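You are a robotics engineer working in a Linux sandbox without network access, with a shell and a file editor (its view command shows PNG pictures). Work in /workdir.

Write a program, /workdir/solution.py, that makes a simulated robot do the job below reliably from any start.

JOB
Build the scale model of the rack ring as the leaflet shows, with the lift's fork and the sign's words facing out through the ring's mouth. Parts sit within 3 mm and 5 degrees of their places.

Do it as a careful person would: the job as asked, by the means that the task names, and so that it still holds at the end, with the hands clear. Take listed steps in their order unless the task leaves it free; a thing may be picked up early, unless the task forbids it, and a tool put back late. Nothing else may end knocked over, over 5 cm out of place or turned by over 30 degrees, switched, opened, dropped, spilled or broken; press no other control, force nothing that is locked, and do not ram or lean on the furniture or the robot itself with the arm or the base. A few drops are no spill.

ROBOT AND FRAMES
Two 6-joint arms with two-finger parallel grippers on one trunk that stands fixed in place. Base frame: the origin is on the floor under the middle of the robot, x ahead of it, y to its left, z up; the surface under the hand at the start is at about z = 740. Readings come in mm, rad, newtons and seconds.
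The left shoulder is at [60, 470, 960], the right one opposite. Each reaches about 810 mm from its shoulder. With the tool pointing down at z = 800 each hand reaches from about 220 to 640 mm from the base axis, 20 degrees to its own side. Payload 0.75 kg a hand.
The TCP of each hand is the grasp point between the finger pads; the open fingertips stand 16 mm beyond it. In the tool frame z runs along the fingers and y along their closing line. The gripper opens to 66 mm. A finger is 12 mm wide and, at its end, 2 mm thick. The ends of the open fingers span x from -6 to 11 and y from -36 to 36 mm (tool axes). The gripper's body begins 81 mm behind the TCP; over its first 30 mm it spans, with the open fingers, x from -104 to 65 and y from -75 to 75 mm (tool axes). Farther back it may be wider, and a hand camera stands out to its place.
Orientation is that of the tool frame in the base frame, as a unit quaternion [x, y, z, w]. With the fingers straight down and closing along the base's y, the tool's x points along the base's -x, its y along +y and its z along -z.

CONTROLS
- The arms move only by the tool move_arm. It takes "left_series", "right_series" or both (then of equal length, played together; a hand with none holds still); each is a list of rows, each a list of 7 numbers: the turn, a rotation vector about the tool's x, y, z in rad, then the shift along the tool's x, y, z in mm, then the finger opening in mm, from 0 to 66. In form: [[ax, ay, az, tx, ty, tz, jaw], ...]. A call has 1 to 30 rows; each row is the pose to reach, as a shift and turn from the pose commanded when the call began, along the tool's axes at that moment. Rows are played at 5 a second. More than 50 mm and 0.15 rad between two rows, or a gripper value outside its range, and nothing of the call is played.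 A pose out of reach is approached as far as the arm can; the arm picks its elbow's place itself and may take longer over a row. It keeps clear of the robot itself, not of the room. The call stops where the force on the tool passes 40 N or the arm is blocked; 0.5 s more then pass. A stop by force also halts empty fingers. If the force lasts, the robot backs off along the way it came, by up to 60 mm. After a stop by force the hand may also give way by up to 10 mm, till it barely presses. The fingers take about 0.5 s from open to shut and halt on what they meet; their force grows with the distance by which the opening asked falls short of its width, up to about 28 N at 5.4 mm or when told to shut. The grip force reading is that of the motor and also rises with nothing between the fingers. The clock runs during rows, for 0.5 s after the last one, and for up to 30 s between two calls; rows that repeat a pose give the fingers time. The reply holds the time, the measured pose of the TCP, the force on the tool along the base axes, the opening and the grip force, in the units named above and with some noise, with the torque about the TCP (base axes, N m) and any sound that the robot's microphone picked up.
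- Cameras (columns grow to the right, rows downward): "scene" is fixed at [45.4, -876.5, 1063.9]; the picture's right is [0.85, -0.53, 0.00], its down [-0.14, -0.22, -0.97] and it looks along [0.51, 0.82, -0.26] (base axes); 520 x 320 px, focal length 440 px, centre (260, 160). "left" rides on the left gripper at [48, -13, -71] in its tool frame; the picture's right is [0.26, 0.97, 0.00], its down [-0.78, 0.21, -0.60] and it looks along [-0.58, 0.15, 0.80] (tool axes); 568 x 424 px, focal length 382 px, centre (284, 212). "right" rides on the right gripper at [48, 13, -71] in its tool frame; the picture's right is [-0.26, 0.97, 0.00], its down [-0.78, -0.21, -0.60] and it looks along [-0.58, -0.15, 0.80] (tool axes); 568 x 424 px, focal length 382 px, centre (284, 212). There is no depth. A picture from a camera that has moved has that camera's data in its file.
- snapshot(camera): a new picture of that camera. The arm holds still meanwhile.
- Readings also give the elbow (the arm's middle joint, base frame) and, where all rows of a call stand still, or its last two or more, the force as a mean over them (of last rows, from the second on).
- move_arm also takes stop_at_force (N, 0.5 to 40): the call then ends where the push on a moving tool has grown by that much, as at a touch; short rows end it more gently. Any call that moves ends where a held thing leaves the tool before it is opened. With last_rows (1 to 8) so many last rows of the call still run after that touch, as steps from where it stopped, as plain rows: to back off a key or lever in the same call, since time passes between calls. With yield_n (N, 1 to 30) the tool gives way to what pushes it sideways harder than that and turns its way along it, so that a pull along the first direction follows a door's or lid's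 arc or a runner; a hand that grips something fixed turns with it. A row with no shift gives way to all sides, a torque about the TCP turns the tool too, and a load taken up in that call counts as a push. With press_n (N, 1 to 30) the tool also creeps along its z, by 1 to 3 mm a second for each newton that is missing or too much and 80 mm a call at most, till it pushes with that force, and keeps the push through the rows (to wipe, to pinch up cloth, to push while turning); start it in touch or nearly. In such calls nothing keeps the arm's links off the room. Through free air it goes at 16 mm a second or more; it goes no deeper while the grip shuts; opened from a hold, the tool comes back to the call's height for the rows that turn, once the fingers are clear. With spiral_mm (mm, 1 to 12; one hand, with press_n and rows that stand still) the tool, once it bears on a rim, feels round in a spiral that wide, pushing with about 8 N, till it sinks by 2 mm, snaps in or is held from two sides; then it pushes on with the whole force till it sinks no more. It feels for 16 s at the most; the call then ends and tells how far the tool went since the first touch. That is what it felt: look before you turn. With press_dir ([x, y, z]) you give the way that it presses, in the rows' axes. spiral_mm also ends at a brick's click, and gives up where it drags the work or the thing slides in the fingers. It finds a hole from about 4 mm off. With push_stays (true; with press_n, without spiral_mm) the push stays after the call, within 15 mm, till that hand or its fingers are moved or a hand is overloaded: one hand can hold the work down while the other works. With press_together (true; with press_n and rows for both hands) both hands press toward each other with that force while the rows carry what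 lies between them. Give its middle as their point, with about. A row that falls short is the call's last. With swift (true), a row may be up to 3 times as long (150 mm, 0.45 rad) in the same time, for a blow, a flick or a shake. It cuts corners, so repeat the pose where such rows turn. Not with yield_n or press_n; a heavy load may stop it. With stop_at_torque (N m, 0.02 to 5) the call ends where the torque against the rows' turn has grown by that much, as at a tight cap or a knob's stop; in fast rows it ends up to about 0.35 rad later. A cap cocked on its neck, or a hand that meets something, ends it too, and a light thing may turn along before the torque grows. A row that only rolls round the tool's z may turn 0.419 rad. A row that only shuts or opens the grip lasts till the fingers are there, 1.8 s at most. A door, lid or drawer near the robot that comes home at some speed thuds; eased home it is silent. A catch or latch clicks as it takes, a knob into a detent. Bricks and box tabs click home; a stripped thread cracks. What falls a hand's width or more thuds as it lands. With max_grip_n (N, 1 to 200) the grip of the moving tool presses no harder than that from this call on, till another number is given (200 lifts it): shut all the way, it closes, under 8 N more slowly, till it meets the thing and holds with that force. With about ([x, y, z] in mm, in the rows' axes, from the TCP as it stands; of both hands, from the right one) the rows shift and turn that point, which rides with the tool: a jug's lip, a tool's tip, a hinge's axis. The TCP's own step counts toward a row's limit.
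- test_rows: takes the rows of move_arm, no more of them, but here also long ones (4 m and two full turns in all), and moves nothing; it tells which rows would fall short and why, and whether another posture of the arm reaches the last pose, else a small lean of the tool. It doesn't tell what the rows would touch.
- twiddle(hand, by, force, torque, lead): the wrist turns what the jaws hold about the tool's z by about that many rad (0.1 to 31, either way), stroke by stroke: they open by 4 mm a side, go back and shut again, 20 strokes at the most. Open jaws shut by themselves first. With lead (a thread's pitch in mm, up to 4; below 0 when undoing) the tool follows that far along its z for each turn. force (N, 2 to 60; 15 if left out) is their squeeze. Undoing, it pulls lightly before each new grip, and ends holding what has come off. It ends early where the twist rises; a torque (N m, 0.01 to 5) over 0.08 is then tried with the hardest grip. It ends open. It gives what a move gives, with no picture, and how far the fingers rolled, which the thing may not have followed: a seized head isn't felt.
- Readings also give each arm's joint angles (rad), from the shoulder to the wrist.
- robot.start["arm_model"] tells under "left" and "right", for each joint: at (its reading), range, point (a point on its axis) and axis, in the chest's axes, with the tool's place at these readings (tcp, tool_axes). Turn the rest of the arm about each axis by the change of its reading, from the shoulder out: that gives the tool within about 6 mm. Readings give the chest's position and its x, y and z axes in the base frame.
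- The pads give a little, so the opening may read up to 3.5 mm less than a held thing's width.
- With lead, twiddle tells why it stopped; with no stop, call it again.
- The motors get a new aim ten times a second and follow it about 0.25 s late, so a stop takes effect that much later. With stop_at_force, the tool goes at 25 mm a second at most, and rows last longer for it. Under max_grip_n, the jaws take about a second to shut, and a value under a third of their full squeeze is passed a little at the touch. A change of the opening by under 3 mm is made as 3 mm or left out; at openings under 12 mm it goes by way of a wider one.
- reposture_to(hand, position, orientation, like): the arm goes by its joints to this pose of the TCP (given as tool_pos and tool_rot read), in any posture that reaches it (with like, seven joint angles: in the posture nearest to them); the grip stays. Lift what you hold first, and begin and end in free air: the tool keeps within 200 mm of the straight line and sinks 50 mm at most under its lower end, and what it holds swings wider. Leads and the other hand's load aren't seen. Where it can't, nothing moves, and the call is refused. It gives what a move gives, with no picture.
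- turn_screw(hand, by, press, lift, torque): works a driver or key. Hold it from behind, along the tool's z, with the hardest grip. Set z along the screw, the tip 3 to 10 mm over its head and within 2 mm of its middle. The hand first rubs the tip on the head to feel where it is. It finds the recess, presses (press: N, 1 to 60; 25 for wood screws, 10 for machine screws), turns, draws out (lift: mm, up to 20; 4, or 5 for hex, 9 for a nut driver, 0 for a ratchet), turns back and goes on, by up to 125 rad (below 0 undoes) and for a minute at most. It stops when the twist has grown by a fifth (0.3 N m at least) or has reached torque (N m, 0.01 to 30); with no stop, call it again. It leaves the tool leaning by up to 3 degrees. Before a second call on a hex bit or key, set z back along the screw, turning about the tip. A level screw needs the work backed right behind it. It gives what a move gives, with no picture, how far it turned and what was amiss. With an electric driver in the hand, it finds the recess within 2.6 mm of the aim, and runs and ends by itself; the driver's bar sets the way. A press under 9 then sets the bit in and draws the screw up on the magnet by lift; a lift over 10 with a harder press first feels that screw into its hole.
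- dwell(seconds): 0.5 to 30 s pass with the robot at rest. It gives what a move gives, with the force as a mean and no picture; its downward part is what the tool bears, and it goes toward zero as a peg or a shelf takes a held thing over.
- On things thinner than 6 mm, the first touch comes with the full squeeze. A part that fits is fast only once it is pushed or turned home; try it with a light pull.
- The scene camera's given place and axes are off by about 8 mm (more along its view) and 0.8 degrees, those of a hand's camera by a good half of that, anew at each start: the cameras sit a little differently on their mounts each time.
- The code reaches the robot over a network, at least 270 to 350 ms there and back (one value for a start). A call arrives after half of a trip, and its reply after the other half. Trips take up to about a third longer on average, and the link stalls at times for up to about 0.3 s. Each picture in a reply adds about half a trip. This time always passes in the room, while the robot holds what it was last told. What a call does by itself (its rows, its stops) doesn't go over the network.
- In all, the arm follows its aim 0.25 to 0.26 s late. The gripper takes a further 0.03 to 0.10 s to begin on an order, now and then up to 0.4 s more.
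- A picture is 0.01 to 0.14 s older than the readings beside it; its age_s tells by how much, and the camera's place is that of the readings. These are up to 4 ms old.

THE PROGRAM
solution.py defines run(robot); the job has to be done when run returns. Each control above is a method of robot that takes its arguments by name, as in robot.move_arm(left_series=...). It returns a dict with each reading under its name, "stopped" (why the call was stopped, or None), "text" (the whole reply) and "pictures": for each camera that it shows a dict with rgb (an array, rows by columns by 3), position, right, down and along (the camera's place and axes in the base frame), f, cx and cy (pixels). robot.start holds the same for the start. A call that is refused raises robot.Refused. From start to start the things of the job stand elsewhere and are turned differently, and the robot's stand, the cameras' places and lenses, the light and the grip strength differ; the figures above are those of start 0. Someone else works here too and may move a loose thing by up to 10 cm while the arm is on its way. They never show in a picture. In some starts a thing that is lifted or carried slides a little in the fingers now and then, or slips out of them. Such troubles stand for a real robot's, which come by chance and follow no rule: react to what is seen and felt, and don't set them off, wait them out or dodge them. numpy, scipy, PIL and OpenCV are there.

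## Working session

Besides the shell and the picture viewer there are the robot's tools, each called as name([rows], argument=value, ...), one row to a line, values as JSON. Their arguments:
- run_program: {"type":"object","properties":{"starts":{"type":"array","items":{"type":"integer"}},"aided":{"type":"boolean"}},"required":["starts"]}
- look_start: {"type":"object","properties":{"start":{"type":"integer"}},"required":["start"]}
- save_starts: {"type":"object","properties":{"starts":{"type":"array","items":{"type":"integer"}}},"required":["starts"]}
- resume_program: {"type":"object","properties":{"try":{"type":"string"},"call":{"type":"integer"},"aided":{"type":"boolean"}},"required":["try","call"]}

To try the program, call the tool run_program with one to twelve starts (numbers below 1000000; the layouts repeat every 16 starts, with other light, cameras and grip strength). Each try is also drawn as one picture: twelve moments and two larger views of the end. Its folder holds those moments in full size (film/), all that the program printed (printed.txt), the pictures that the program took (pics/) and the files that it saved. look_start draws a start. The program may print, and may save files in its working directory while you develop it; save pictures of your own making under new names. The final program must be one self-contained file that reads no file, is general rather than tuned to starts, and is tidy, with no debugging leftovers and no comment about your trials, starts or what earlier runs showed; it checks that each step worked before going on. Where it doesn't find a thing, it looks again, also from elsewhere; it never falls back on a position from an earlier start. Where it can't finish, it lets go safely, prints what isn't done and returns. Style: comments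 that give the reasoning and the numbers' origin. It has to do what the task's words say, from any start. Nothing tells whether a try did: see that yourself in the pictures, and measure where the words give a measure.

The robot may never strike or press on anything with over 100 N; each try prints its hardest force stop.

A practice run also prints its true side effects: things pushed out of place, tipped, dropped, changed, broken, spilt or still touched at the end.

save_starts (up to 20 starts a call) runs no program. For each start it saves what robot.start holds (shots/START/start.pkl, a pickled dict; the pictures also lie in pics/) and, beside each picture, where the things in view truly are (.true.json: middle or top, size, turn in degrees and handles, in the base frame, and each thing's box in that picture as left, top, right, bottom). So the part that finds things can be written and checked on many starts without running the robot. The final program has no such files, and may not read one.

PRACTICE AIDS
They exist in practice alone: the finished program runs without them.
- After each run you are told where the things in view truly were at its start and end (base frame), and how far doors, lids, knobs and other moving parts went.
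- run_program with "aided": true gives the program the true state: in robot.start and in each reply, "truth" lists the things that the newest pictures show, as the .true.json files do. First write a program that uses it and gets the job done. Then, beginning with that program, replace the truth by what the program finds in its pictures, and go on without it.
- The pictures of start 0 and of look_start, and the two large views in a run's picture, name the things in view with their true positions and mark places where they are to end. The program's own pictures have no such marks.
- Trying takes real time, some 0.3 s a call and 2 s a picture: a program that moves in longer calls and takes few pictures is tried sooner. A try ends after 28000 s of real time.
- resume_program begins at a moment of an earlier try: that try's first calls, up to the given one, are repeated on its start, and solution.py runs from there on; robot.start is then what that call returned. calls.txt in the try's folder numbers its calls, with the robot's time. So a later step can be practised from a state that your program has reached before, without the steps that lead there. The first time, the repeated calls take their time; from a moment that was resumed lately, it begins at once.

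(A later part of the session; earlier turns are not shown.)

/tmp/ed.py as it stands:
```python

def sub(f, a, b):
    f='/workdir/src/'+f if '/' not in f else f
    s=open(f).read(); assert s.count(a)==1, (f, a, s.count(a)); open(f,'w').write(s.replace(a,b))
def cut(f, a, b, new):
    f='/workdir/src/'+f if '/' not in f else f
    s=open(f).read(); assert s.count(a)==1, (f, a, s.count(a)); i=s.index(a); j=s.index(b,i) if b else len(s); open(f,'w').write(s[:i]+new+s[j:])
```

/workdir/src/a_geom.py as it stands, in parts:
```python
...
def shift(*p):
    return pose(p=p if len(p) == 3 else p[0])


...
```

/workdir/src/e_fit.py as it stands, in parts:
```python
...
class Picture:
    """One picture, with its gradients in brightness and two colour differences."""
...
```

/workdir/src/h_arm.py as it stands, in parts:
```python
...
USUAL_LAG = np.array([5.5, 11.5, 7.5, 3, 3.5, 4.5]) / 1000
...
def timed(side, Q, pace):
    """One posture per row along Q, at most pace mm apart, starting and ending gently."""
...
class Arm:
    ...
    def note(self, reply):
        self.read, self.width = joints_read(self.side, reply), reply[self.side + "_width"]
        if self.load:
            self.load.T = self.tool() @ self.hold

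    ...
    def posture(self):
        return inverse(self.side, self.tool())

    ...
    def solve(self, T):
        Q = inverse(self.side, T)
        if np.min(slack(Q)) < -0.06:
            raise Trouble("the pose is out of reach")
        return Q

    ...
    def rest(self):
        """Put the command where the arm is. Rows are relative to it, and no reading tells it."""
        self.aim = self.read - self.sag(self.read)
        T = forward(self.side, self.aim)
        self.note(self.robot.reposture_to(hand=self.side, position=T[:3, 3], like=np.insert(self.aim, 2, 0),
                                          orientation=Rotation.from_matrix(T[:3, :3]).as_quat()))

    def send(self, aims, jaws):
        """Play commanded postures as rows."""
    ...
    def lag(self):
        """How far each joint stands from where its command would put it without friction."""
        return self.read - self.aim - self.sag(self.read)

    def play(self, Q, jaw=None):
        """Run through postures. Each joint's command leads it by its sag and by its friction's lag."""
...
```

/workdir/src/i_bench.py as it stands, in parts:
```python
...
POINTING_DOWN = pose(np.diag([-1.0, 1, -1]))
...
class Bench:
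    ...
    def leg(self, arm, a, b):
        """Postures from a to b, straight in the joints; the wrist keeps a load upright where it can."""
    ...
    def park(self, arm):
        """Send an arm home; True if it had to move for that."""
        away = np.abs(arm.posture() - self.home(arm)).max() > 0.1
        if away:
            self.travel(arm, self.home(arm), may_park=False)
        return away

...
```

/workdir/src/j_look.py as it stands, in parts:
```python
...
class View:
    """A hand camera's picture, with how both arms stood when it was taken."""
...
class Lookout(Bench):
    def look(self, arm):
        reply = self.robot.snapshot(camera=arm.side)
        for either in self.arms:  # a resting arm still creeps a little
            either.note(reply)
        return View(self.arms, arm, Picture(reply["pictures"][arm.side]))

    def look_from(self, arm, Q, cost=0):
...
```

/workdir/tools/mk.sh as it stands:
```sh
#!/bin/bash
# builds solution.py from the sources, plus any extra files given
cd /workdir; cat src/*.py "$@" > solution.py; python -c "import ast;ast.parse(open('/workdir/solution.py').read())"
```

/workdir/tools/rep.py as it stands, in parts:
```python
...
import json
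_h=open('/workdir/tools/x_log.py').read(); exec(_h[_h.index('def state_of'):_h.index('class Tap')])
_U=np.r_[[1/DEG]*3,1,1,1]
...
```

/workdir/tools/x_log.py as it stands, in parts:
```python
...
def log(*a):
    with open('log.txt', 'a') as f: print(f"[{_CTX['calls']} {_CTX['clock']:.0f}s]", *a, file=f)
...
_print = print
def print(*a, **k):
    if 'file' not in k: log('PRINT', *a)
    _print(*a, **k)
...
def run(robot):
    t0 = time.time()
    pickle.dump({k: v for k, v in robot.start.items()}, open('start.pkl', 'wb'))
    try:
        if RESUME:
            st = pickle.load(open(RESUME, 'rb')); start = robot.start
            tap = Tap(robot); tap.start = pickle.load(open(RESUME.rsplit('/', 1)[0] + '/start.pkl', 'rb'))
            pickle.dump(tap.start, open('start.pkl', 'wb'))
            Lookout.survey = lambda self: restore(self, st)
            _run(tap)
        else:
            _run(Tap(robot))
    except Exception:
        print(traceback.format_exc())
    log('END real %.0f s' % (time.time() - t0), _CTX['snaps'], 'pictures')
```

run_program(starts=[4,6,9,13], aided=true)

```text
start 4: the program ran to its end; ended at 11 s after 5 calls; force stops 0; side effects: none; picture: runs/017_start4/film.png
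truly, at the start (base frame, mm): model board middle [432.0, -91.0, 750.0], turned -84.0 degrees; red footed rack section middle [574.0, 293.0, 800.0], turned -20.0 degrees; rack section middle [291.0, 316.0, 794.0], turned 28.0 degrees; rack section middle [408.0, 160.0, 794.0], turned -95.0 degrees; rack section middle [561.0, 129.0, 794.0], turned -20.0 degrees; green footed rack section middle [574.0, -486.0, 800.0], turned -31.0 degrees; model pedestal middle [272.0, -334.0, 753.0], turned 11.0 degrees; model lift mast middle [457.0, -330.0, 788.0], turned -90.0 degrees; model lift fork middle [580.0, -370.0, 749.0], turned 43.0 degrees; model bin middle [302.0, -402.0, 748.0], turned -11.0 degrees; model tie beam middle [453.0, -522.0, 744.0], turned -70.0 degrees; model sign middle [519.0, -330.0, 760.0], turned -90.0 degrees
truly, at the end (base frame, mm): model board middle [432.0, -91.0, 750.0], turned -84.0 degrees; red footed rack section middle [574.0, 293.0, 800.0], turned -20.0 degrees; rack section middle [291.0, 316.0, 794.0], turned 28.0 degrees; rack section middle [408.0, 160.0, 794.0], turned -95.0 degrees; rack section middle [561.0, 129.0, 794.0], turned -20.0 degrees; green footed rack section middle [574.0, -486.0, 800.0], turned -31.0 degrees; model pedestal middle [272.0, -334.0, 753.0], turned 11.0 degrees; model lift mast middle [457.0, -330.0, 788.0], turned -90.0 degrees; model lift fork middle [580.0, -370.0, 749.0], turned 43.0 degrees; model bin middle [302.0, -402.0, 748.0], turned -11.0 degrees; model tie beam middle [453.0, -522.0, 744.0], turned -70.0 degrees; model sign middle [519.0, -330.0, 760.0], turned -90.0 degrees
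Traceback (most recent call last):
  File "solution.py", line 2248, in run
    _run(Tap(robot))
    ~~~~^^^^^^^^^^^^
  File "solution.py", line 2137, in run
    builder.survey()
    ~~~~~~~~~~~~~~^^
  File "solution.py", line 2183, in g
    r = f(self, *a, **k)
  File "solution.py", line 1663, in survey
    views = self.calibrate()
  File "solution.py", line 1588, in calibrate
    self.find_board()
    ~~~~~~~~~~~~~~~^^
  File "solution.py", line 1524, in find_board
    for view in self.peek(arm, (x, y, TABLE), (380, 460)):
                ~~~~~~~~~^^^^^^^^^^^^^^^^^^^^^^^^^^^^^^^^
  File "solution.py", line 1493, in peek
    return self.look_from(arm, self.viewpoints(arm, np.asarray(target, float), distance, steepness))
           ~~~~~~~~~~~~~~^^^^^^^^^^^^^^^^^^^^^^^^^^^^^^^^^^^^^^^^^^^^^^^^^^^^^^^^^^^^^^^^^^^^^^^^^^^
  File "solution.py", line 1489, in look_from
    return [self.look(arm)]
            ~~~~~~~~~^^^^^
  File "solution.py", line 2183, in g
    r = f(self, *a, **k)
  File "solution.py", line 1479, in look
    either.note(reply)
    ~~~~~~~~~~~^^^^^^^
  File "solution.py", line 1089, in note
    self.read, self.width = joints_read(self.side, reply), reply[self.side + "_width"]
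                            ~~~~~~~~~~~^^^^^^^^^^^^^^^^^^
  File "solution.py", line 172, in joints_read
    coarse = np.array(reply[side + "_joint angles"])[[0, 1, 3, 4, 5, 6]]
                      ~~~~~^^^^^^^^^^^^^^^^^^^^^^^^
KeyError: 'left_joint angles'

start 6: the program ran to its end; ended at 13 s after 5 calls; force stops 0; side effects: none; picture: runs/017_start6/film.png
truly, at the start (base frame, mm): model board middle [416.0, 24.0, 750.0], turned -94.0 degrees; red footed rack section middle [365.0, 425.0, 800.0], turned -22.0 degrees; rack section middle [275.0, 298.0, 794.0], turned 146.0 degrees; rack section middle [412.0, 287.0, 794.0], turned 90.0 degrees; rack section middle [559.0, 307.0, 794.0], turned 8.0 degrees; green footed rack section middle [600.0, -355.0, 800.0], turned 149.0 degrees; model pedestal middle [354.0, -180.0, 753.0], turned -91.0 degrees; model lift mast middle [457.0, -230.0, 788.0], turned -90.0 degrees; model lift fork middle [328.0, -447.0, 749.0], turned 146.0 degrees; model bin middle [580.0, -157.0, 748.0], turned 84.0 degrees; model tie beam middle [430.0, -383.0, 744.0], turned 116.0 degrees; model sign middle [519.0, -230.0, 760.0], turned -90.0 degrees
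truly, at the end (base frame, mm): model board middle [416.0, 24.0, 750.0], turned -94.0 degrees; red footed rack section middle [365.0, 425.0, 800.0], turned -22.0 degrees; rack section middle [275.0, 298.0, 794.0], turned 146.0 degrees; rack section middle [412.0, 287.0, 794.0], turned 90.0 degrees; rack section middle [559.0, 307.0, 794.0], turned 8.0 degrees; green footed rack section middle [600.0, -355.0, 800.0], turned 149.0 degrees; model pedestal middle [354.0, -180.0, 753.0], turned -91.0 degrees; model lift mast middle [457.0, -230.0, 788.0], turned -90.0 degrees; model lift fork middle [328.0, -447.0, 749.0], turned 146.0 degrees; model bin middle [580.0, -157.0, 748.0], turned 84.0 degrees; model tie beam middle [430.0, -383.0, 744.0], turned 116.0 degrees; model sign middle [519.0, -230.0, 760.0], turned -90.0 degrees
Traceback (most recent call last):
  File "solution.py", line 2248, in run
    _run(Tap(robot))
    ~~~~^^^^^^^^^^^^
  File "solution.py", line 2137, in run
    builder.survey()
    ~~~~~~~~~~~~~~^^
  File "solution.py", line 2183, in g
    r = f(self, *a, **k)
  File "solution.py", line 1663, in survey
    views = self.calibrate()
  File "solution.py", line 1588, in calibrate
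    self.find_board()
    ~~~~~~~~~~~~~~~^^
  File "solution.py", line 1524, in find_board
    for view in self.peek(arm, (x, y, TABLE), (380, 460)):
                ~~~~~~~~~^^^^^^^^^^^^^^^^^^^^^^^^^^^^^^^^
  File "solution.py", line 1493, in peek
    return self.look_from(arm, self.viewpoints(arm, np.asarray(target, float), distance, steepness))
           ~~~~~~~~~~~~~~^^^^^^^^^^^^^^^^^^^^^^^^^^^^^^^^^^^^^^^^^^^^^^^^^^^^^^^^^^^^^^^^^^^^^^^^^^^
  File "solution.py", line 1489, in look_from
    return [self.look(arm)]
            ~~~~~~~~~^^^^^
  File "solution.py", line 2183, in g
    r = f(self, *a, **k)
  File "solution.py", line 1479, in look
    either.note(reply)
    ~~~~~~~~~~~^^^^^^^
  File "solution.py", line 1089, in note
    self.read, self.width = joints_read(self.side, reply), reply[self.side + "_width"]
                            ~~~~~~~~~~~^^^^^^^^^^^^^^^^^^
  File "solution.py", line 172, in joints_read
    coarse = np.array(reply[side + "_joint angles"])[[0, 1, 3, 4, 5, 6]]
                      ~~~~~^^^^^^^^^^^^^^^^^^^^^^^^
KeyError: 'left_joint angles'

start 9: the program ran to its end; ended at 12 s after 5 calls; force stops 0; side effects: none; picture: runs/017_start9/film.png
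truly, at the start (base frame, mm): model board middle [443.0, -12.0, 750.0], turned -90.0 degrees; red footed rack section middle [324.0, 468.0, 800.0], turned -155.0 degrees; rack section middle [269.0, 215.0, 794.0], turned 133.0 degrees; rack section middle [387.0, 261.0, 794.0], turned -93.0 degrees; rack section middle [534.0, 312.0, 794.0], turned -72.0 degrees; green footed rack section middle [573.0, -426.0, 800.0], turned 59.0 degrees; model pedestal middle [320.0, -291.0, 753.0], turned 176.0 degrees; model lift mast middle [457.0, -230.0, 788.0], turned -90.0 degrees; model lift fork middle [608.0, -295.0, 749.0], turned 145.0 degrees; model bin middle [311.0, -198.0, 748.0], turned -121.0 degrees; model tie beam middle [367.0, -445.0, 744.0], turned 71.0 degrees; model sign middle [519.0, -230.0, 760.0], turned -90.0 degrees; leaflet middle [705.0, 24.0, 873.0], turned -92.0 degrees
truly, at the end (base frame, mm): model board middle [443.0, -12.0, 750.0], turned -90.0 degrees; red footed rack section middle [324.0, 468.0, 800.0], turned -155.0 degrees; rack section middle [269.0, 215.0, 794.0], turned 133.0 degrees; rack section middle [387.0, 261.0, 794.0], turned -93.0 degrees; rack section middle [534.0, 312.0, 794.0], turned -72.0 degrees; green footed rack section middle [573.0, -426.0, 800.0], turned 59.0 degrees; model pedestal middle [320.0, -291.0, 753.0], turned 176.0 degrees; model lift mast middle [457.0, -230.0, 788.0], turned -90.0 degrees; model lift fork middle [608.0, -295.0, 749.0], turned 145.0 degrees; model bin middle [311.0, -198.0, 748.0], turned -121.0 degrees; model tie beam middle [367.0, -445.0, 744.0], turned 71.0 degrees; model sign middle [519.0, -230.0, 760.0], turned -90.0 degrees
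Traceback (most recent call last):
  File "solution.py", line 2248, in run
    _run(Tap(robot))
    ~~~~^^^^^^^^^^^^
  File "solution.py", line 2137, in run
    builder.survey()
    ~~~~~~~~~~~~~~^^
  File "solution.py", line 2183, in g
    r = f(self, *a, **k)
  File "solution.py", line 1663, in survey
    views = self.calibrate()
  File "solution.py", line 1588, in calibrate
    self.find_board()
    ~~~~~~~~~~~~~~~^^
  File "solution.py", line 1524, in find_board
    for view in self.peek(arm, (x, y, TABLE), (380, 460)):
                ~~~~~~~~~^^^^^^^^^^^^^^^^^^^^^^^^^^^^^^^^
  File "solution.py", line 1493, in peek
    return self.look_from(arm, self.viewpoints(arm, np.asarray(target, float), distance, steepness))
           ~~~~~~~~~~~~~~^^^^^^^^^^^^^^^^^^^^^^^^^^^^^^^^^^^^^^^^^^^^^^^^^^^^^^^^^^^^^^^^^^^^^^^^^^^
  File "solution.py", line 1489, in look_from
    return [self.look(arm)]
            ~~~~~~~~~^^^^^
  File "solution.py", line 2183, in g
    r = f(self, *a, **k)
  File "solution.py", line 1479, in look
    either.note(reply)
    ~~~~~~~~~~~^^^^^^^
  File "solution.py", line 1089, in note
    self.read, self.width = joints_read(self.side, reply), reply[self.side + "_width"]
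                            ~~~~~~~~~~~^^^^^^^^^^^^^^^^^^
  File "solution.py", line 172, in joints_read
    coarse = np.array(reply[side + "_joint angles"])[[0, 1, 3, 4, 5, 6]]
                      ~~~~~^^^^^^^^^^^^^^^^^^^^^^^^
KeyError: 'left_joint angles'

start 13: the program ran to its end; ended at 12 s after 5 calls; force stops 0; side effects: none; picture: runs/017_start13/film.png
truly, at the start (base frame, mm): model board middle [453.0, -14.0, 750.0], turned -95.0 degrees; red footed rack section middle [436.0, 440.0, 800.0], turned -163.0 degrees; rack section middle [302.0, 361.0, 794.0], turned 68.0 degrees; rack section middle [416.0, 271.0, 794.0], turned -97.0 degrees; rack section middle [557.0, 229.0, 794.0], turned 22.0 degrees; green footed rack section middle [640.0, -381.0, 800.0], turned -35.0 degrees; model pedestal middle [446.0, -289.0, 753.0], turned 169.0 degrees; model lift mast middle [507.0, -230.0, 788.0], turned -90.0 degrees; model lift fork middle [362.0, -205.0, 749.0], turned 111.0 degrees; model bin middle [264.0, -94.0, 748.0], turned 177.0 degrees; model tie beam middle [374.0, -419.0, 744.0], turned -88.0 degrees; model sign middle [569.0, -230.0, 760.0], turned -90.0 degrees
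truly, at the end (base frame, mm): model board middle [453.0, -14.0, 750.0], turned -95.0 degrees; red footed rack section middle [436.0, 440.0, 800.0], turned -163.0 degrees; rack section middle [302.0, 361.0, 794.0], turned 68.0 degrees; rack section middle [416.0, 271.0, 794.0], turned -97.0 degrees; rack section middle [557.0, 229.0, 794.0], turned 22.0 degrees; green footed rack section middle [640.0, -381.0, 800.0], turned -35.0 degrees; model pedestal middle [446.0, -289.0, 753.0], turned 169.0 degrees; model lift mast middle [507.0, -230.0, 788.0], turned -90.0 degrees; model lift fork middle [362.0, -205.0, 749.0], turned 111.0 degrees; model bin middle [264.0, -94.0, 748.0], turned 177.0 degrees; model tie beam middle [374.0, -419.0, 744.0], turned -88.0 degrees; model sign middle [569.0, -230.0, 760.0], turned -90.0 degrees
Traceback (most recent call last):
  File "solution.py", line 2248, in run
    _run(Tap(robot))
    ~~~~^^^^^^^^^^^^
  File "solution.py", line 2137, in run
    builder.survey()
    ~~~~~~~~~~~~~~^^
  File "solution.py", line 2183, in g
    r = f(self, *a, **k)
  File "solution.py", line 1663, in survey
    views = self.calibrate()
  File "solution.py", line 1588, in calibrate
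    self.find_board()
    ~~~~~~~~~~~~~~~^^
  File "solution.py", line 1524, in find_board
    for view in self.peek(arm, (x, y, TABLE), (380, 460)):
                ~~~~~~~~~^^^^^^^^^^^^^^^^^^^^^^^^^^^^^^^^
  File "solution.py", line 1493, in peek
    return self.look_from(arm, self.viewpoints(arm, np.asarray(target, float), distance, steepness))
           ~~~~~~~~~~~~~~^^^^^^^^^^^^^^^^^^^^^^^^^^^^^^^^^^^^^^^^^^^^^^^^^^^^^^^^^^^^^^^^^^^^^^^^^^^
  File "solution.py", line 1489, in look_from
    return [self.look(arm)]
            ~~~~~~~~~^^^^^
  File "solution.py", line 2183, in g
    r = f(self, *a, **k)
  File "solution.py", line 1479, in look
    either.note(reply)
    ~~~~~~~~~~~^^^^^^^
  File "solution.py", line 1089, in note
    self.read, self.width = joints_read(self.side, reply), reply[self.side + "_width"]
                            ~~~~~~~~~~~^^^^^^^^^^^^^^^^^^
  File "solution.py", line 172, in joints_read
    coarse = np.array(reply[side + "_joint angles"])[[0, 1, 3, 4, 5, 6]]
                      ~~~~~^^^^^^^^^^^^^^^^^^^^^^^^
KeyError: 'left_joint angles'
```

```bash
cd /workdir && python - <<'EOF'
exec(open('/tmp/ed.py').read())
sub('j_look.py','''        reply = self.robot.snapshot(camera=arm.side)
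        for either in self.arms:  # a resting arm still creeps a little
            either.note(reply)
        return View(self.arms, arm, Picture(reply["pictures"][arm.side]))
''','''        reply = self.robot.dwell(seconds=0.5)  # a resting arm still creeps a little, so both are read anew
        for either in self.arms:
            either.note(reply)
        return View(self.arms, arm, Picture(self.robot.snapshot(camera=arm.side)["pictures"][arm.side]))
''')
f='/workdir/tools/x_log.py'
sub(f,"print(traceback.format_exc())","log(traceback.format_exc()); _print('CRASH', traceback.format_exc().strip().split('\\n')[-1])")
EOF
tools/mk.sh tools/x_log.py
```

```text
(no output)
```

run_program(starts=[4,13], aided=true)

```text
start 4: the program ran to its end; ended at 497 s after 296 calls; force stops 0; side effects: none; picture: runs/018_start4/film.png
truly, at the start (base frame, mm): model board middle [432.0, -91.0, 750.0], turned -84.0 degrees; red footed rack section middle [574.0, 293.0, 800.0], turned -20.0 degrees; rack section middle [291.0, 316.0, 794.0], turned 28.0 degrees; rack section middle [408.0, 160.0, 794.0], turned -95.0 degrees; rack section middle [561.0, 129.0, 794.0], turned -20.0 degrees; green footed rack section middle [574.0, -486.0, 800.0], turned -31.0 degrees; model pedestal middle [272.0, -334.0, 753.0], turned 11.0 degrees; model lift mast middle [457.0, -330.0, 788.0], turned -90.0 degrees; model lift fork middle [580.0, -370.0, 749.0], turned 43.0 degrees; model bin middle [302.0, -402.0, 748.0], turned -11.0 degrees; model tie beam middle [453.0, -522.0, 744.0], turned -70.0 degrees; model sign middle [519.0, -330.0, 760.0], turned -90.0 degrees
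truly, at the end (base frame, mm): model board middle [432.0, -91.0, 750.0], turned -84.0 degrees; red footed rack section middle [574.0, 293.0, 800.0], turned -20.0 degrees; rack section middle [291.0, 316.0, 794.0], turned 28.0 degrees; rack section middle [408.0, 160.0, 794.0], turned -95.0 degrees; rack section middle [561.0, 129.0, 794.0], turned -20.0 degrees; green footed rack section middle [574.0, -486.0, 800.0], turned -31.0 degrees; model pedestal middle [432.0, -91.0, 765.0], turned -84.0 degrees; model lift mast middle [431.0, -91.0, 807.0], turned -84.0 degrees; model lift fork middle [409.0, -93.0, 809.0], turned -83.0 degrees; model bin middle [302.0, -402.0, 748.0], turned -11.0 degrees; model tie beam middle [453.0, -522.0, 744.0], turned -70.0 degrees; model sign middle [519.0, -330.0, 760.0], turned -90.0 degrees
The fork isn't in its place.
Gave up: todo. Not done: bin, right, back, left, red, green, tie beam, sign.

start 13: the program ran to its end; ended at 522 s after 309 calls; force stops 0; side effects: none; picture: runs/018_start13/film.png
truly, at the start (base frame, mm): model board middle [453.0, -14.0, 750.0], turned -95.0 degrees; red footed rack section middle [436.0, 440.0, 800.0], turned -163.0 degrees; rack section middle [302.0, 361.0, 794.0], turned 68.0 degrees; rack section middle [416.0, 271.0, 794.0], turned -97.0 degrees; rack section middle [557.0, 229.0, 794.0], turned 22.0 degrees; green footed rack section middle [640.0, -381.0, 800.0], turned -35.0 degrees; model pedestal middle [446.0, -289.0, 753.0], turned 169.0 degrees; model lift mast middle [507.0, -230.0, 788.0], turned -90.0 degrees; model lift fork middle [362.0, -205.0, 749.0], turned 111.0 degrees; model bin middle [264.0, -94.0, 748.0], turned 177.0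 degrees; model tie beam middle [374.0, -419.0, 744.0], turned -88.0 degrees; model sign middle [569.0, -230.0, 760.0], turned -90.0 degrees
truly, at the end (base frame, mm): model board middle [453.0, -13.0, 750.0], turned -95.0 degrees; red footed rack section middle [436.0, 440.0, 800.0], turned -163.0 degrees; rack section middle [302.0, 361.0, 794.0], turned 68.0 degrees; rack section middle [416.0, 271.0, 794.0], turned -97.0 degrees; rack section middle [557.0, 229.0, 794.0], turned 22.0 degrees; green footed rack section middle [640.0, -381.0, 800.0], turned -35.0 degrees; model pedestal middle [454.0, -13.0, 765.0], turned 85.0 degrees; model lift mast middle [452.0, -13.0, 807.0], turned -94.0 degrees; model lift fork middle [430.0, -11.0, 809.0], turned -95.0 degrees; model bin middle [264.0, -94.0, 748.0], turned 177.0 degrees; model tie beam middle [374.0, -419.0, 744.0], turned -88.0 degrees; model sign middle [569.0, -230.0, 760.0], turned -90.0 degrees
The fork isn't in its place.
Gave up: todo. Not done: bin, right, back, left, red, green, tie beam, sign.
```

```bash
cd /workdir && awk '/ADVANCE pedestal/{p=1} p' runs/018_start4/log.txt | cut -c1-200 | sed 's/  */ /g; s/\[ /[/g' | head -130
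```

```text
[88 202s] ======== ADVANCE pedestal
[88 202s] PICK pedestal right cost 0.0 lean 8 at [271.41 -332.59 739.72] spot None
[89 220s] travel right to [275.44 -336.13 822.16] miss [0.11 0. -0.19 -0.29 -0.31 -1.05] width 41.9
[91 222s] m1 pedestal 157/0.83 [-0.27 0.01 0.32 1.07 -1.09 0.63]
[92 224s] glide miss [0.02 -0.06 0.07 0.02 0.44 0.12]
[94 225s] m2 pedestal 193/0.82 [0.02 0.04 -0.02 -0.09 -0.11 0.23]
[95 227s] glide miss [0. -0.03 -0.17 -0.58 0.38 -0.99]
[96 228s] creep [-2.4 0. -9.1 0. 0. 0. ] -> [-0. 0.9 -5.5 -2.5 3.9 -0.2] lag [6. 1. 9. -4. 3. 7.] d [1.4 0.6 0.5]
[97 229s] creep [-0. 0. -5.9 0. 0. 0. ] -> [-0.1 0.1 -6.1 -2.5 0. 1.3] lag [-0. 0. 8. -6. 3. 8.] d [2.6 1.1 0.7]
[98 230s] creep [0. 11.7 0. 0. 0. 0. ] -> [0. 7.9 -0.3 2.6 -4.1 -0.2] lag [0. -12. -0. -3. -1. 8.] d [-0.5 -0.1 -2. ]
[99 231s] creep [0. 11.8 0. 0. 0. 0. ] -> [-0.1 16.7 -0.2 -0.1 4.9 -0.2] lag [-0. -7. -0. -4. 4. 8.] d [-3.6 -1.8 -4.1]
[99 231s] home_in depth 0 True creeps 4 off [-0.91 0.46 -0.06] [-0.76 -0.36 -0.87]
[100 234s] grip [36 30 24 0 0] width 28.8 force 33.4 moved [-0.14 0.04 -0.24 -0.12 -0.35 -0.1 ]
[101 236s] glide miss [-0.25 -0.18 -0.12 -0.02 -1.25 0.51]
[103 237s] m3 pedestal 197/0.72 [-0.38 -0.28 -0.34 0.03 -0.34 0.04]
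[103 237s] INSERT pedestal pedestal
[104 244s] travel right to [431.17 -88.6 815.59] miss [-0.1 0.08 0.23 -0.71 -0.69 0.59] width 28.8
[106 245s] m4 pedestal 196/0.79 [0.26 -0.52 -0.01 -0.06 -0.16 0.22]
[108 247s] m5 board 167/0.87 [-0.04 0.1 -0. -0.08 -0.57 0.38] | pedestal 196/0.79 [0.06 -0.04 0.02 -0.01 0. 0.05]
[109 249s] glide miss [0.57 -0.39 -0.03 0.71 1.4 2.35]
[111 251s] m6 board 145/0.87 [0.04 0. -0.02 -0.1 0.1 -0.15] | pedestal 196/0.81 [-0.02 0.04 -0.03 0.02 0.02 -0.07]
[112 252s] creep [-0.6 9.3 -3.2 0. 0. 0. ] -> [-1.6 10.6 -2.1 2.4 3.4 -5.4] lag [4. -15. 13. 2. -3. -2.] d [-0.9 -1.5 -5.2]
[113 253s] creep [0. 0. -4. 0. 0. 0.] -> [0.1 0.9 -5.6 -2.1 3.1 3.9] lag [0. 1. 12. 0. -0. 2.] d [1. 0.6 1. ]
[114 254s] creep [0.8 0. -0. 0. 0. 0. ] -> [0.2 0. 0.6 -0. -6.8 -0. ] lag [-4. 0. 1. 0. -7. 2.] d [0.7 0.9 -0. ]
[115 255s] creep [0.7 0. 3.9 0. 0. 0. ] -> [0.1 -0.1 6.8 3.7 2. -4.8] lag [-5. -0. -2. 4. -5. -3.] d [-2.4 -1.5 -1.9]
[116 256s] creep [-0.6 0. -4.5 0. 0. 0. ] -> [0. -0.1 -0.1 -0.2 4. 0.9] lag [4. -0. 10. 4. -1. -2.] d [-0.5 -0.5 -0. ]
[117 258s] creep [-0.6 0. -7.6 0. 0. 0. ] -> [-0.3 0.1 -10.5 -0.1 5.2 0. ] lag [5. 0. 7. 4. 4. -2.] d [2. 1.7 2.8]
[118 258s] creep [0. 3.3 0. 0. 0. 0. ] -> [-0. 0.2 -0.1 -3.3 -2. -0. ] lag [-0. -11. -0. 0. 2. -2.] d [0.6 -0.1 -0.1]
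[119 260s] creep [0. 3.1 0. 0. 0. 0. ] -> [-0. 0.8 -0.2 0.1 0. -0. ] lag [-0. -13. -0. 0. 2. -2.] d [-0.1 -0.1 -0.4]
[120 260s] creep [0. 2.4 0. 0. 0. 0. ] -> [0. 2.8 -0. 0. -3. -0. ] lag [0. -13. -0. 0. -1. -2.] d [0.1 0.1 -1.4]
[121 262s] creep [0.9 0. 2.9 0. 0. 0. ] -> [0.1 0.4 0.7 -0.3 1. 3.6] lag [-5. 0. -7. 0. 0. 1.] d [-0.4 -0.4 -0.4]
[122 263s] creep [0.8 0. 1.3 0. 0. 0. ] -> [-0.1 -0.3 1.4 -0.2 -0.2 1.6] lag [-6. -0. -7. -0. 0. 3.] d [-0.2 -0.3 -0.2]
[123 264s] creep [1. 0. 0. 0. 0. 0.] -> [1.8 0.3 -0.4 -1.5 5.4 0.6] lag [-5. 0. -0. -2. 6. 3.] d [-1.2 -0.1 -0.2]
[124 265s] creep [-0. 0. -3.9 0. 0. 0. ] -> [0.3 -0.1 -0.2 0. -2. 0. ] lag [0. -0. 9. -2. 4. 4.] d [0.2 0.5 0.2]
[125 266s] creep [-0.7 0. -2.1 0. 0. 0. ] -> [-0.1 -0.4 -4.5 1.9 0.5 -4.3] lag [5. -0. 7. 0. 4. -1.] d [0.9 1.3 1.5]
[126 267s] creep [-1.3 0. 2.1 0. 0. 0. ] -> [-0.2 0.2 1.7 -1.7 -3.5 0.6] lag [6. 0. -6. -1. 1. -0.] d [0.3 -0.2 -0.5]
[127 268s] creep [-0.6 0. 3.1 0. 0. 0. ] -> [-0.4 -0.1 8.5 1.9 -5.5 -0. ] lag [6. -0. -0. 1. -5. -0.] d [-1.3 -1.3 -2.2]
[127 268s] home_in depth -3 True creeps 16 off [-0.14 0.02 0.12] [-0.34 -0.14 1. ]
[129 269s] m7 board 129/0.88 [-0.04 0.03 0.04 -0.07 0.04 0.22] | pedestal 197/0.80 [0.09 0.08 -0.01 -0.02 0.04 -0. ]
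[130 271s] creep [0. 5.7 0. 0. 0. 0. ] -> [0.1 0.3 -0.1 -7. 4.9 3.7] lag [0. -13. -0. -2. 0. 3.] d [-0. -1.4 -0.3]
[131 272s] creep [1.9 0. -5.2 0. 0. 0. ] -> [-0.4 0.9 -5.6 4. 5.9 -1.7] lag [-6. 1. 5. 2. 6. 2.] d [0.2 0.8 1. ]
[132 273s] creep [0.9 0. -4.3 0. 0. 0. ] -> [0.6 -0. -1.9 1.4 -3.8 -2.1] lag [-6. -0. 8. 3. 2. -1.] d [0.6 1.4 0.7]
[133 274s] creep [0. 5.6 0. 0. 0. 0. ] -> [-0.5 0. -0.3 -3.1 -0.6 0.2] lag [-0. -14. -0. 0. 2. -0.] d [0.7 -0.4 0.1]
[134 275s] creep [1.4 0. 1.5 0. 0. 0. ] -> [0.4 0.2 2.8 3.4 -1.3 2.2] lag [-5. 0. -4. 4. 1. 2.] d [-1.1 0. -0.9]
[135 276s] creep [0. 5.7 0. 0. 0. 0. ] -> [-0.1 -0.5 1. -5.3 -1.4 -0.3] lag [-0. -14. 1. -2. -1. 1.] d [0.7 -0.7 -0. ]
[136 277s] creep [1.8 -5. -0. 0. 0. 0. ] -> [0. 0. -0.3 2. 6.7 -0. ] lag [-6. 13. -0. 0. 6. 1.] d [-1.1 -0.6 -0.1]
[137 278s] creep [1. 0. -5.2 0. 0. 0. ] -> [0.2 -0.4 0.6 1.9 -6.8 -2. ] lag [-6. -0. 11. 2. -1. -1.] d [0.6 1.1 0.2]
[138 279s] creep [0. 5.7 0. 0. 0. 0. ] -> [-0.2 0.5 -0.5 -0.1 0.1 -0. ] lag [-0. -13. -0. 2. -1. -1.] d [0.1 -0. -0.2]
[139 280s] creep [0. 5.7 0. 0. 0. 0. ] -> [0.1 3.5 0.6 1.5 -1.8 -1.8] lag [0. -15. 1. 4. -3. -2.] d [-0.5 -0.1 -2. ]
[140 281s] creep [0. 3.4 0. 0. 0. 0. ] -> [-0.2 4. -0.5 -0. 1.7 0.1] lag [-0. -15. -0. 4. -1. -2.] d [-0.5 -0.7 -2. ]
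[140 281s] home_in depth 2.5 True creeps 11 off [-0.64 -0.03 0.02] [0.63 -0.75 -2.69]
[141 282s] slide [0.33 0.34 -4.31] -> [0.19 -0.01 -3.57] F [-1.9, -2.7, 3.5] z 753.2
[142 283s] slide [0.2 0.3 -2. ] -> [0.17 0.09 -0.04] F [-2.2, -3.2, 4.4] z 753.2
[143 284s] slide [0.08 0.17 -2. ] -> [0.36 0.46 -0.13] F [-5.8, -6.1, 7.9] z 753.0
[144 285s] slide [-0. 0. -2.] -> [0.05 0.23 0.05] F [-6.4, -6.0, 10.4] z 753.1
[144 285s] lowered to 0.6159259435238482
[145 287s] grip [27. 33. 42. 42.] width 41.9 force 0.2 moved [0.1 -0.23 0.03 0.78 0.38 0.11]
[146 289s] glide miss [-0.09 0.12 -0.14 -0.43 -0.38 -1.74]
[148 290s] m8 board 209/0.88 [0.04 -0.02 -0.01 0.26 0.33 -0.09] | pedestal 158/0.85 [0.22 -0.89 -0.17 0.18 0.3 -0.28]
[148 290s] SITS pedestal True [0.29 0.15 -0.2 -0.09 0.05 0.43] vs partner [0.18 -0.27 -0.2 0.04 0.1 0.43]
[148 290s] ======== ADVANCE mast
[148 290s] PICK mast right cost 0.0 lean 0 at [456.54 -329.39 744.58] spot None
[149 294s] travel right to [459.55 -331.18 880.71] miss [-0.13 0.17 0.15 -0.5 -1.86 0.12] width 23.9
[151 296s] m9 mast 111/0.67 [0.15 -0.15 0.4 -0.43 0.69 0.24]
[152 298s] glide miss [-0. 0.32 -0.24 0.56 0.3 -0.17]
[154 299s] m10 mast 117/0.72 [0.07 0.15 0.25 0.04 -0.14 -0.85]
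[155 301s] glide miss [0.03 0.06 0.13 1.03 -0.06 0.42]
[156 302s] creep [0. 7.1 0. 0. 0. 0. ] -> [-0. 8.2 0.3 -1.8 -4.5 0.2] lag [-0. -9. 0. 2. 3. 0.] d [-0.2 -0.4 -3.6]
[157 303s] creep [0. 4.5 0. 0. 0. 0. ] -> [0.3 2.7 -0.2 -2. -4.1 -0.1] lag [0. -11. -0. 0. -2. 0.] d [0.6 0. -1.1]
[158 304s] creep [0. 2.4 0. 0. 0. 0. ] -> [-0. 0.5 -0.2 0. -0. -0. ] lag [-0. -12. -0. 0. -2. 0.] d [0. 0. -0.1]
[159 305s] creep [0. 2.4 0. 0. 0. 0. ] -> [-0.1 0.1 0.3 0.2 -1.7 -0.1] lag [-0. -15. 0. 1. -3. 0.] d [0.2 0. -0.1]
[160 306s] creep [0. 2.4 0. 0. 0. 0. ] -> [0.2 2.3 -0. -0.2 -1.5 0. ] lag [0. -15. 0. 0. -5. 0.] d [-0. 0. -1.]
[160 306s] home_in depth 0 True creeps 5 off [0.17 -0.12 0.27] [-1.59 0.42 -0.45]
[161 309s] grip [18 12 6 0 0] width 10.8 force 32.6 moved [-0.02 0.04 -0.01 -0.09 -0.16 0.09]
[162 311s] glide miss [-0.04 0.18 -0.01 -0.46 0.1 -1.26]
[164 312s] m11 mast 148/0.73 [0.23 0.4 0.09 -0.22 0.04 -0.08]
[164 312s] INSERT mast mast
[165 316s] travel right to [434.15 -88.48 889.49] miss [0.07 0.03 -0.1 -0.88 0.68 0.38] width 10.8
[167 317s] m12 mast 150/0.68 [-0.03 0.02 0.15 0.07 -0.04 -0.21]
[168 322s] travel left to [333.5 66.25 853.91] miss [-0.03 -0.1 -0. -0.11 -0.87 0.23] width 66.0
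[174 327s] m13 board 482/0.84 207/0.88 [0.1 -0.1 -0.03 -0.12 0.17 -0.32] | pedestal 72/0.78 104/0.80 [-0.16 0.12 0.6 0.03 0.37 -0.88] | mast 95/0.61 149/0.69 [-0.07 -0.15 0.02 -0.02 -0.04 
[175 330s] glide miss [0.25 -0.2 0.02 0.12 1.46 1.42]
[179 333s] m14 board 468/0.83 158/0.87 [0.05 0.05 -0.01 -0.07 -0.03 0.22] | pedestal 70/0.76 102/0.81 [-0.16 0.06 0.12 -0.05 -0.01 0.25] | mast 87/0.67 149/0.68 [-0.07 -0.09 0.03 0.04 -0.08 
[180 335s] creep [-1.1 6.8 -4.7 0. 0. 0. ] -> [-0.7 4.8 -1. 3.7 0.4 0.1] lag [7. -14. 9. 2. 2. 6.] d [-0.4 0. -2.3]
[181 336s] creep [-2.3 0. -4.2 0. 0. 0. ] -> [-3.7 -0.1 -8.7 -0.1 0.9 -1.9] lag [5. -0. 5. 1. 3. 4.] d [3. 0.2 2.6]
[182 337s] creep [1.5 0. 3.7 0. 0. 0. ] -> [-0.5 0.1 -0.7 0. -3.5 0.3] lag [-6. 0. -10. 2. -0. 4.] d [0.8 0.5 0.1]
[183 338s] creep [1.9 0. 8.1 0. 0. 0. ] -> [2.1 0. 12.2 0.9 -3.6 -0.1] lag [-6. 0. -5. 2. -4. 4.] d [-2.8 -1. -3.6]
[183 338s] home_in depth -3 True creeps 4 off [0.02 0.17 -0.25] [-0.86 0.49 3.11]
[187 341s] m15 board 465/0.84 152/0.87 [-0.04 0.03 0.05 0.09 -0.17 -0.06] | pedestal 66/0.74 100/0.80 [0.06 -0.13 0.36 0.05 -0.19 -0.06] | mast 84/0.65 149/0.69 [-0.06 0.06 0.09 -0.11 -0.06 
[188 342s] creep [-1.6 0. -2.3 0. 0. 0. ] -> [0.2 0.3 0.1 0.3 3.9 -2. ] lag [6. 0. 8. 3. 0. 2.] d [-0.7 -0.5 -0.2]
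[189 344s] creep [-1.9 0. -6.5 0. 0. 0. ] -> [-1.7 -0.3 -6.8 -0.3 3.1 0.1] lag [6. -0. 7. 3. 3. 2.] d [1.6 0.3 2.1]
[190 345s] creep [-0. 0. -2.9 0. 0. 0. ] -> [-0.2 -0.2 -0.4 -0.1 -1.3 -0. ] lag [-0. -0. 10. 3. 2. 2.] d [0.3 0.2 0.2]
[191 346s] creep [0. 5.6 0. 0. 0. 0. ] -> [0.1 1. -1.6 -3.1 0.2 -0.2] lag [0. -13. -2. -0. 2. 2.] d [0.6 -0.2 -0.1]
[192 347s] creep [1.6 0. 0. 0. 0. 0. ] -> [0.2 0.1 0.3 -0.2 -3.6 0. ] lag [-5. 0. 0. -1. -2. 2.] d [0.4 0.5 -0.1]
[193 348s] creep [1.6 0. 3.9 0. 0. 0. ] -> [0.5 0.1 5. 3.7 -0.3 -2.9] lag [-6. 0. -4. 3. -2. -1.] d [-1.6 -0.3 -1.5]
[194 349s] creep [0. 5.6 0. 0. 0. 0. ] -> [-0.2 -0.3 1.9 -3.4 -1.6 0.9] lag [-0. -14. 2. -0. -4. -0.] d [0.4 -0.7 -0.4]
[195 350s] creep [0. 5.6 0. 0. 0. 0. ] -> [-0.2 7.4 -0.8 1.4 5.1 -0.1] lag [-0. -12. -1. 1. 2. -0.] d [-1.2 -1. -3.7]
[196 351s] creep [0. 3.7 0. 0. 0. 0. ] -> [0.1 0.4 0.4 0. -1.8 0. ] lag [0. -16. 0. 1. -0. -0.] d [0.1 0.2 -0.4]
[197 352s] creep [0. 3. 0. 0. 0. 0.] -> [-0.1 4. 0.1 0.2 -4.7 -0.1] lag [-0. -15. 0. 1. -5. -0.] d [0.4 0.3 -2.2]
[197 352s] home_in depth 2.5 True creeps 10 off [-0.45 -0.27 -0.29] [0.74 -0.53 -3.08]
[198 353s] slide [0.2 0.36 -5. ] -> [-0.07 0.24 -3.27] F [0.6, -0.3, 1.2] z 771.8
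[199 354s] slide [0.29 0.32 -5. ] -> [0.64 0.62 -4.58] F [1.3, 0.3, 3.0] z 767.2
[200 355s] slide [-0. -0. -4.07] -> [0.04 0.27 -3.72] F [1.8, 1.4, 1.8] z 763.4
[201 356s] slide [-0. -0. -2.] -> [0.12 -0.11 -0.62] F [-0.1, 0.3, 6.1] z 762.8
[202 357s] slide [-0. -0. -2.] -> [0. 0. 0.] F [-0.5, 0.0, 8.8] z 762.8
[203 358s] slide [-0. -0. -2.] -> [-0.02 0.01 -0. ] F [-0.6, 0.4, 12.5] z 762.8
[203 358s] lowered to -0.27776303085317977
[204 360s] grip [9. 15. 24. 24.] width 24.2 force 0.2 moved [-0.21 0.04 0.07 -0.12 -0.48 0.73]
[205 362s] glide miss [-0.36 0.36 -0.02 -0.48 -0.57 -2.03]
[209 365s] m16 board 464/0.84 262/0.88 [-0.03 -0.02 0. -0.1 -0.1 -0.17] | pedestal 62/0.77 83/0.76 [-0.72 0.24 -1.13 -0.05 -0.1 -0.06] | mast 94/0.71 124/0.74 [0.25 -0.45 -0.11 -0.15 -0.2 0
[209 365s] SITS pedestal True [-0.17 -0.88 -0.26 -0.27 0.27 0. ] vs partner [-0.89 0.07 -0.26 0.24 0.29 0. ]
[209 365s] SITS mast True [0.03 0.01 0.46 -0.52 0.44 0.14] vs partner [0.01 -0.03 0.71 0.12 0.1 0.14]
[209 365s] ======== ADVANCE fork
[209 365s] PICK fork right cost 1.0 lean 8 at [579.6 -369.08 740.18] spot None
[210 370s] travel right to [573.76 -361.77 817.17] miss [0.11 -0.26 -0.27 1.21 0.31 1.39] width 32.2
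[212 372s] m17 fork 275/0.83 [-0.38 0.08 0.64 -0.08 1. -0.22]
[213 374s] glide miss [0.09 -0.32 -0.27 1.22 -0.26 1.65]
[215 375s] m18 fork 307/0.83 [0.05 0.21 -0.06 -0.1 0.18 0.17]
[216 377s] glide miss [0.19 -0.17 -0.12 0.81 0. 1.01]
[217 378s] creep [0. 6.8 -6.1 0. 0. 0. ] -> [0.4 7.1 -2.1 0.2 -4.2 -0.1] lag [0. -13. 9. 0. -2. 4.] d [0.1 0.2 -3.3]
[218 379s] creep [0. 5.3 0. 0. 0. 0. ] -> [0.1 2.3 -0.3 0. -3.3 -0. ] lag [0. -16. -0. 0. -5. 4.] d [0.3 0.1 -1.2]
[219 380s] creep [0. 3. 0. 0. 0. 0.] -> [0. 0.9 -0.2 0. 0.1 -0. ] lag [0. -18. -0. 0. -5. 3.] d [-0.1 0. -0.4]
[220 381s] creep [0. 2.3 0. 0. 0. 0. ] -> [-0.3 1.9 2.8 0.2 -5.1 0.3] lag [-0. -18. 3. 1. -10. 4.] d [-0.3 -0.2 -1.8]
[220 381s] home_in depth 0 True creeps 4 off [-0.24 -0.01 -0.21] [-0.52 -0.69 -0.59]
[221 384s] grip [26 20 14 0 0] width 18.9 force 30.6 moved [0.01 -0.11 0.04 0.72 0.04 1.01]
[222 386s] glide miss [-0.22 0.53 -0.11 -1.05 -0.63 -2.7 ]
[224 387s] m19 fork 212/0.80 [0.45 -0.27 -0.36 0.06 0.12 0.42]
[224 387s] INSERT fork fork
[226 400s] travel right to [422.67 -91.44 898.82] miss [-0.09 0.21 -0.14 -1.6 -0.51 -1.26] width 18.9
[228 401s] m20 fork 223/0.78 [0.11 -0.16 0.06 0.08 -0.06 0.15]
```

```bash
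cd /workdir && cat > tools/x_jit.py <<'EOF'


def run(robot):
    import pickle
    b = Bench(robot); arm = b.arms[1]; rec = []
    for a in b.arms: a.rest()
    b.park(b.arms[0])
    arm.play(timed(arm.side, b.leg(arm, arm.posture(), arm.solve(shift(430, -80, 890) @ POINTING_DOWN)), 30))
    def go(tag, d, rows=1, still=0):
        a0 = arm.aim
        arm.send([a0 + d * (k + 1) / rows for k in range(rows)] + [a0 + d] * still, arm.jaw)
        rec.append((tag, d, arm.read.copy(), arm.lag()))
    E = np.eye(6)
    go('centre', arm.lag() * [1, 1, 1, 0, 0, 0], 5)
    for k in range(4): go('zero', np.zeros(6))
    for k in range(4):
        arm.note(robot.dwell(seconds=1)); rec.append(('dwell', np.zeros(6), arm.read.copy(), arm.lag()))
    for j in range(3):
        for rows in (1, 5):
            for s in (0.5, -1, 1, -1, 1, -0.5): go(f'in q{j+1} rows {rows}', E[j] * s * USUAL_LAG[j], rows)
    for j in range(3):
        for rows in (1, 5):
            for s in (1, -1):
                go(f'pre q{j+1} rows {rows}', E[j] * s * (USUAL_LAG[j] + 0.002), rows)
                for k in range(4): go(f'mv q{j+1} rows {rows}', E[j] * s * 0.002, rows)
                go(f'centre q{j+1} rows {rows}', E[j] * arm.lag()[j], rows)
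    for j in (4, 5):
        for s in (1, -1):
            for k in range(10): go(f'w q{j+1}', E[j] * s * 0.0015)
    pickle.dump(rec, open('rec.pkl', 'wb'))
EOF
tools/mk.sh tools/x_jit.py
```

```text
(no output)
```

run_program(starts=[4], aided=true)

```text
start 4: the program ran to its end; ended at 221 s after 161 calls; force stops 0; side effects: none; picture: runs/019_start4/film.png
truly, at the start (base frame, mm): model board middle [432.0, -91.0, 750.0], turned -84.0 degrees; red footed rack section middle [574.0, 293.0, 800.0], turned -20.0 degrees; rack section middle [291.0, 316.0, 794.0], turned 28.0 degrees; rack section middle [408.0, 160.0, 794.0], turned -95.0 degrees; rack section middle [561.0, 129.0, 794.0], turned -20.0 degrees; green footed rack section middle [574.0, -486.0, 800.0], turned -31.0 degrees; model pedestal middle [272.0, -334.0, 753.0], turned 11.0 degrees; model lift mast middle [457.0, -330.0, 788.0], turned -90.0 degrees; model lift fork middle [580.0, -370.0, 749.0], turned 43.0 degrees; model bin middle [302.0, -402.0, 748.0], turned -11.0 degrees; model tie beam middle [453.0, -522.0, 744.0], turned -70.0 degrees; model sign middle [519.0, -330.0, 760.0], turned -90.0 degrees
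truly, at the end (base frame, mm): model board middle [432.0, -91.0, 750.0], turned -84.0 degrees; red footed rack section middle [574.0, 293.0, 800.0], turned -20.0 degrees; rack section middle [291.0, 316.0, 794.0], turned 28.0 degrees; rack section middle [408.0, 160.0, 794.0], turned -95.0 degrees; rack section middle [561.0, 129.0, 794.0], turned -20.0 degrees; green footed rack section middle [574.0, -486.0, 800.0], turned -31.0 degrees; model pedestal middle [272.0, -334.0, 753.0], turned 11.0 degrees; model lift mast middle [457.0, -330.0, 788.0], turned -90.0 degrees; model lift fork middle [580.0, -370.0, 749.0], turned 43.0 degrees; model bin middle [302.0, -402.0, 748.0], turned -11.0 degrees; model tie beam middle [453.0, -522.0, 744.0], turned -70.0 degrees; model sign middle [519.0, -330.0, 760.0], turned -90.0 degrees; leaflet middle [745.0, -151.0, 873.0], turned -94.0 degrees
```

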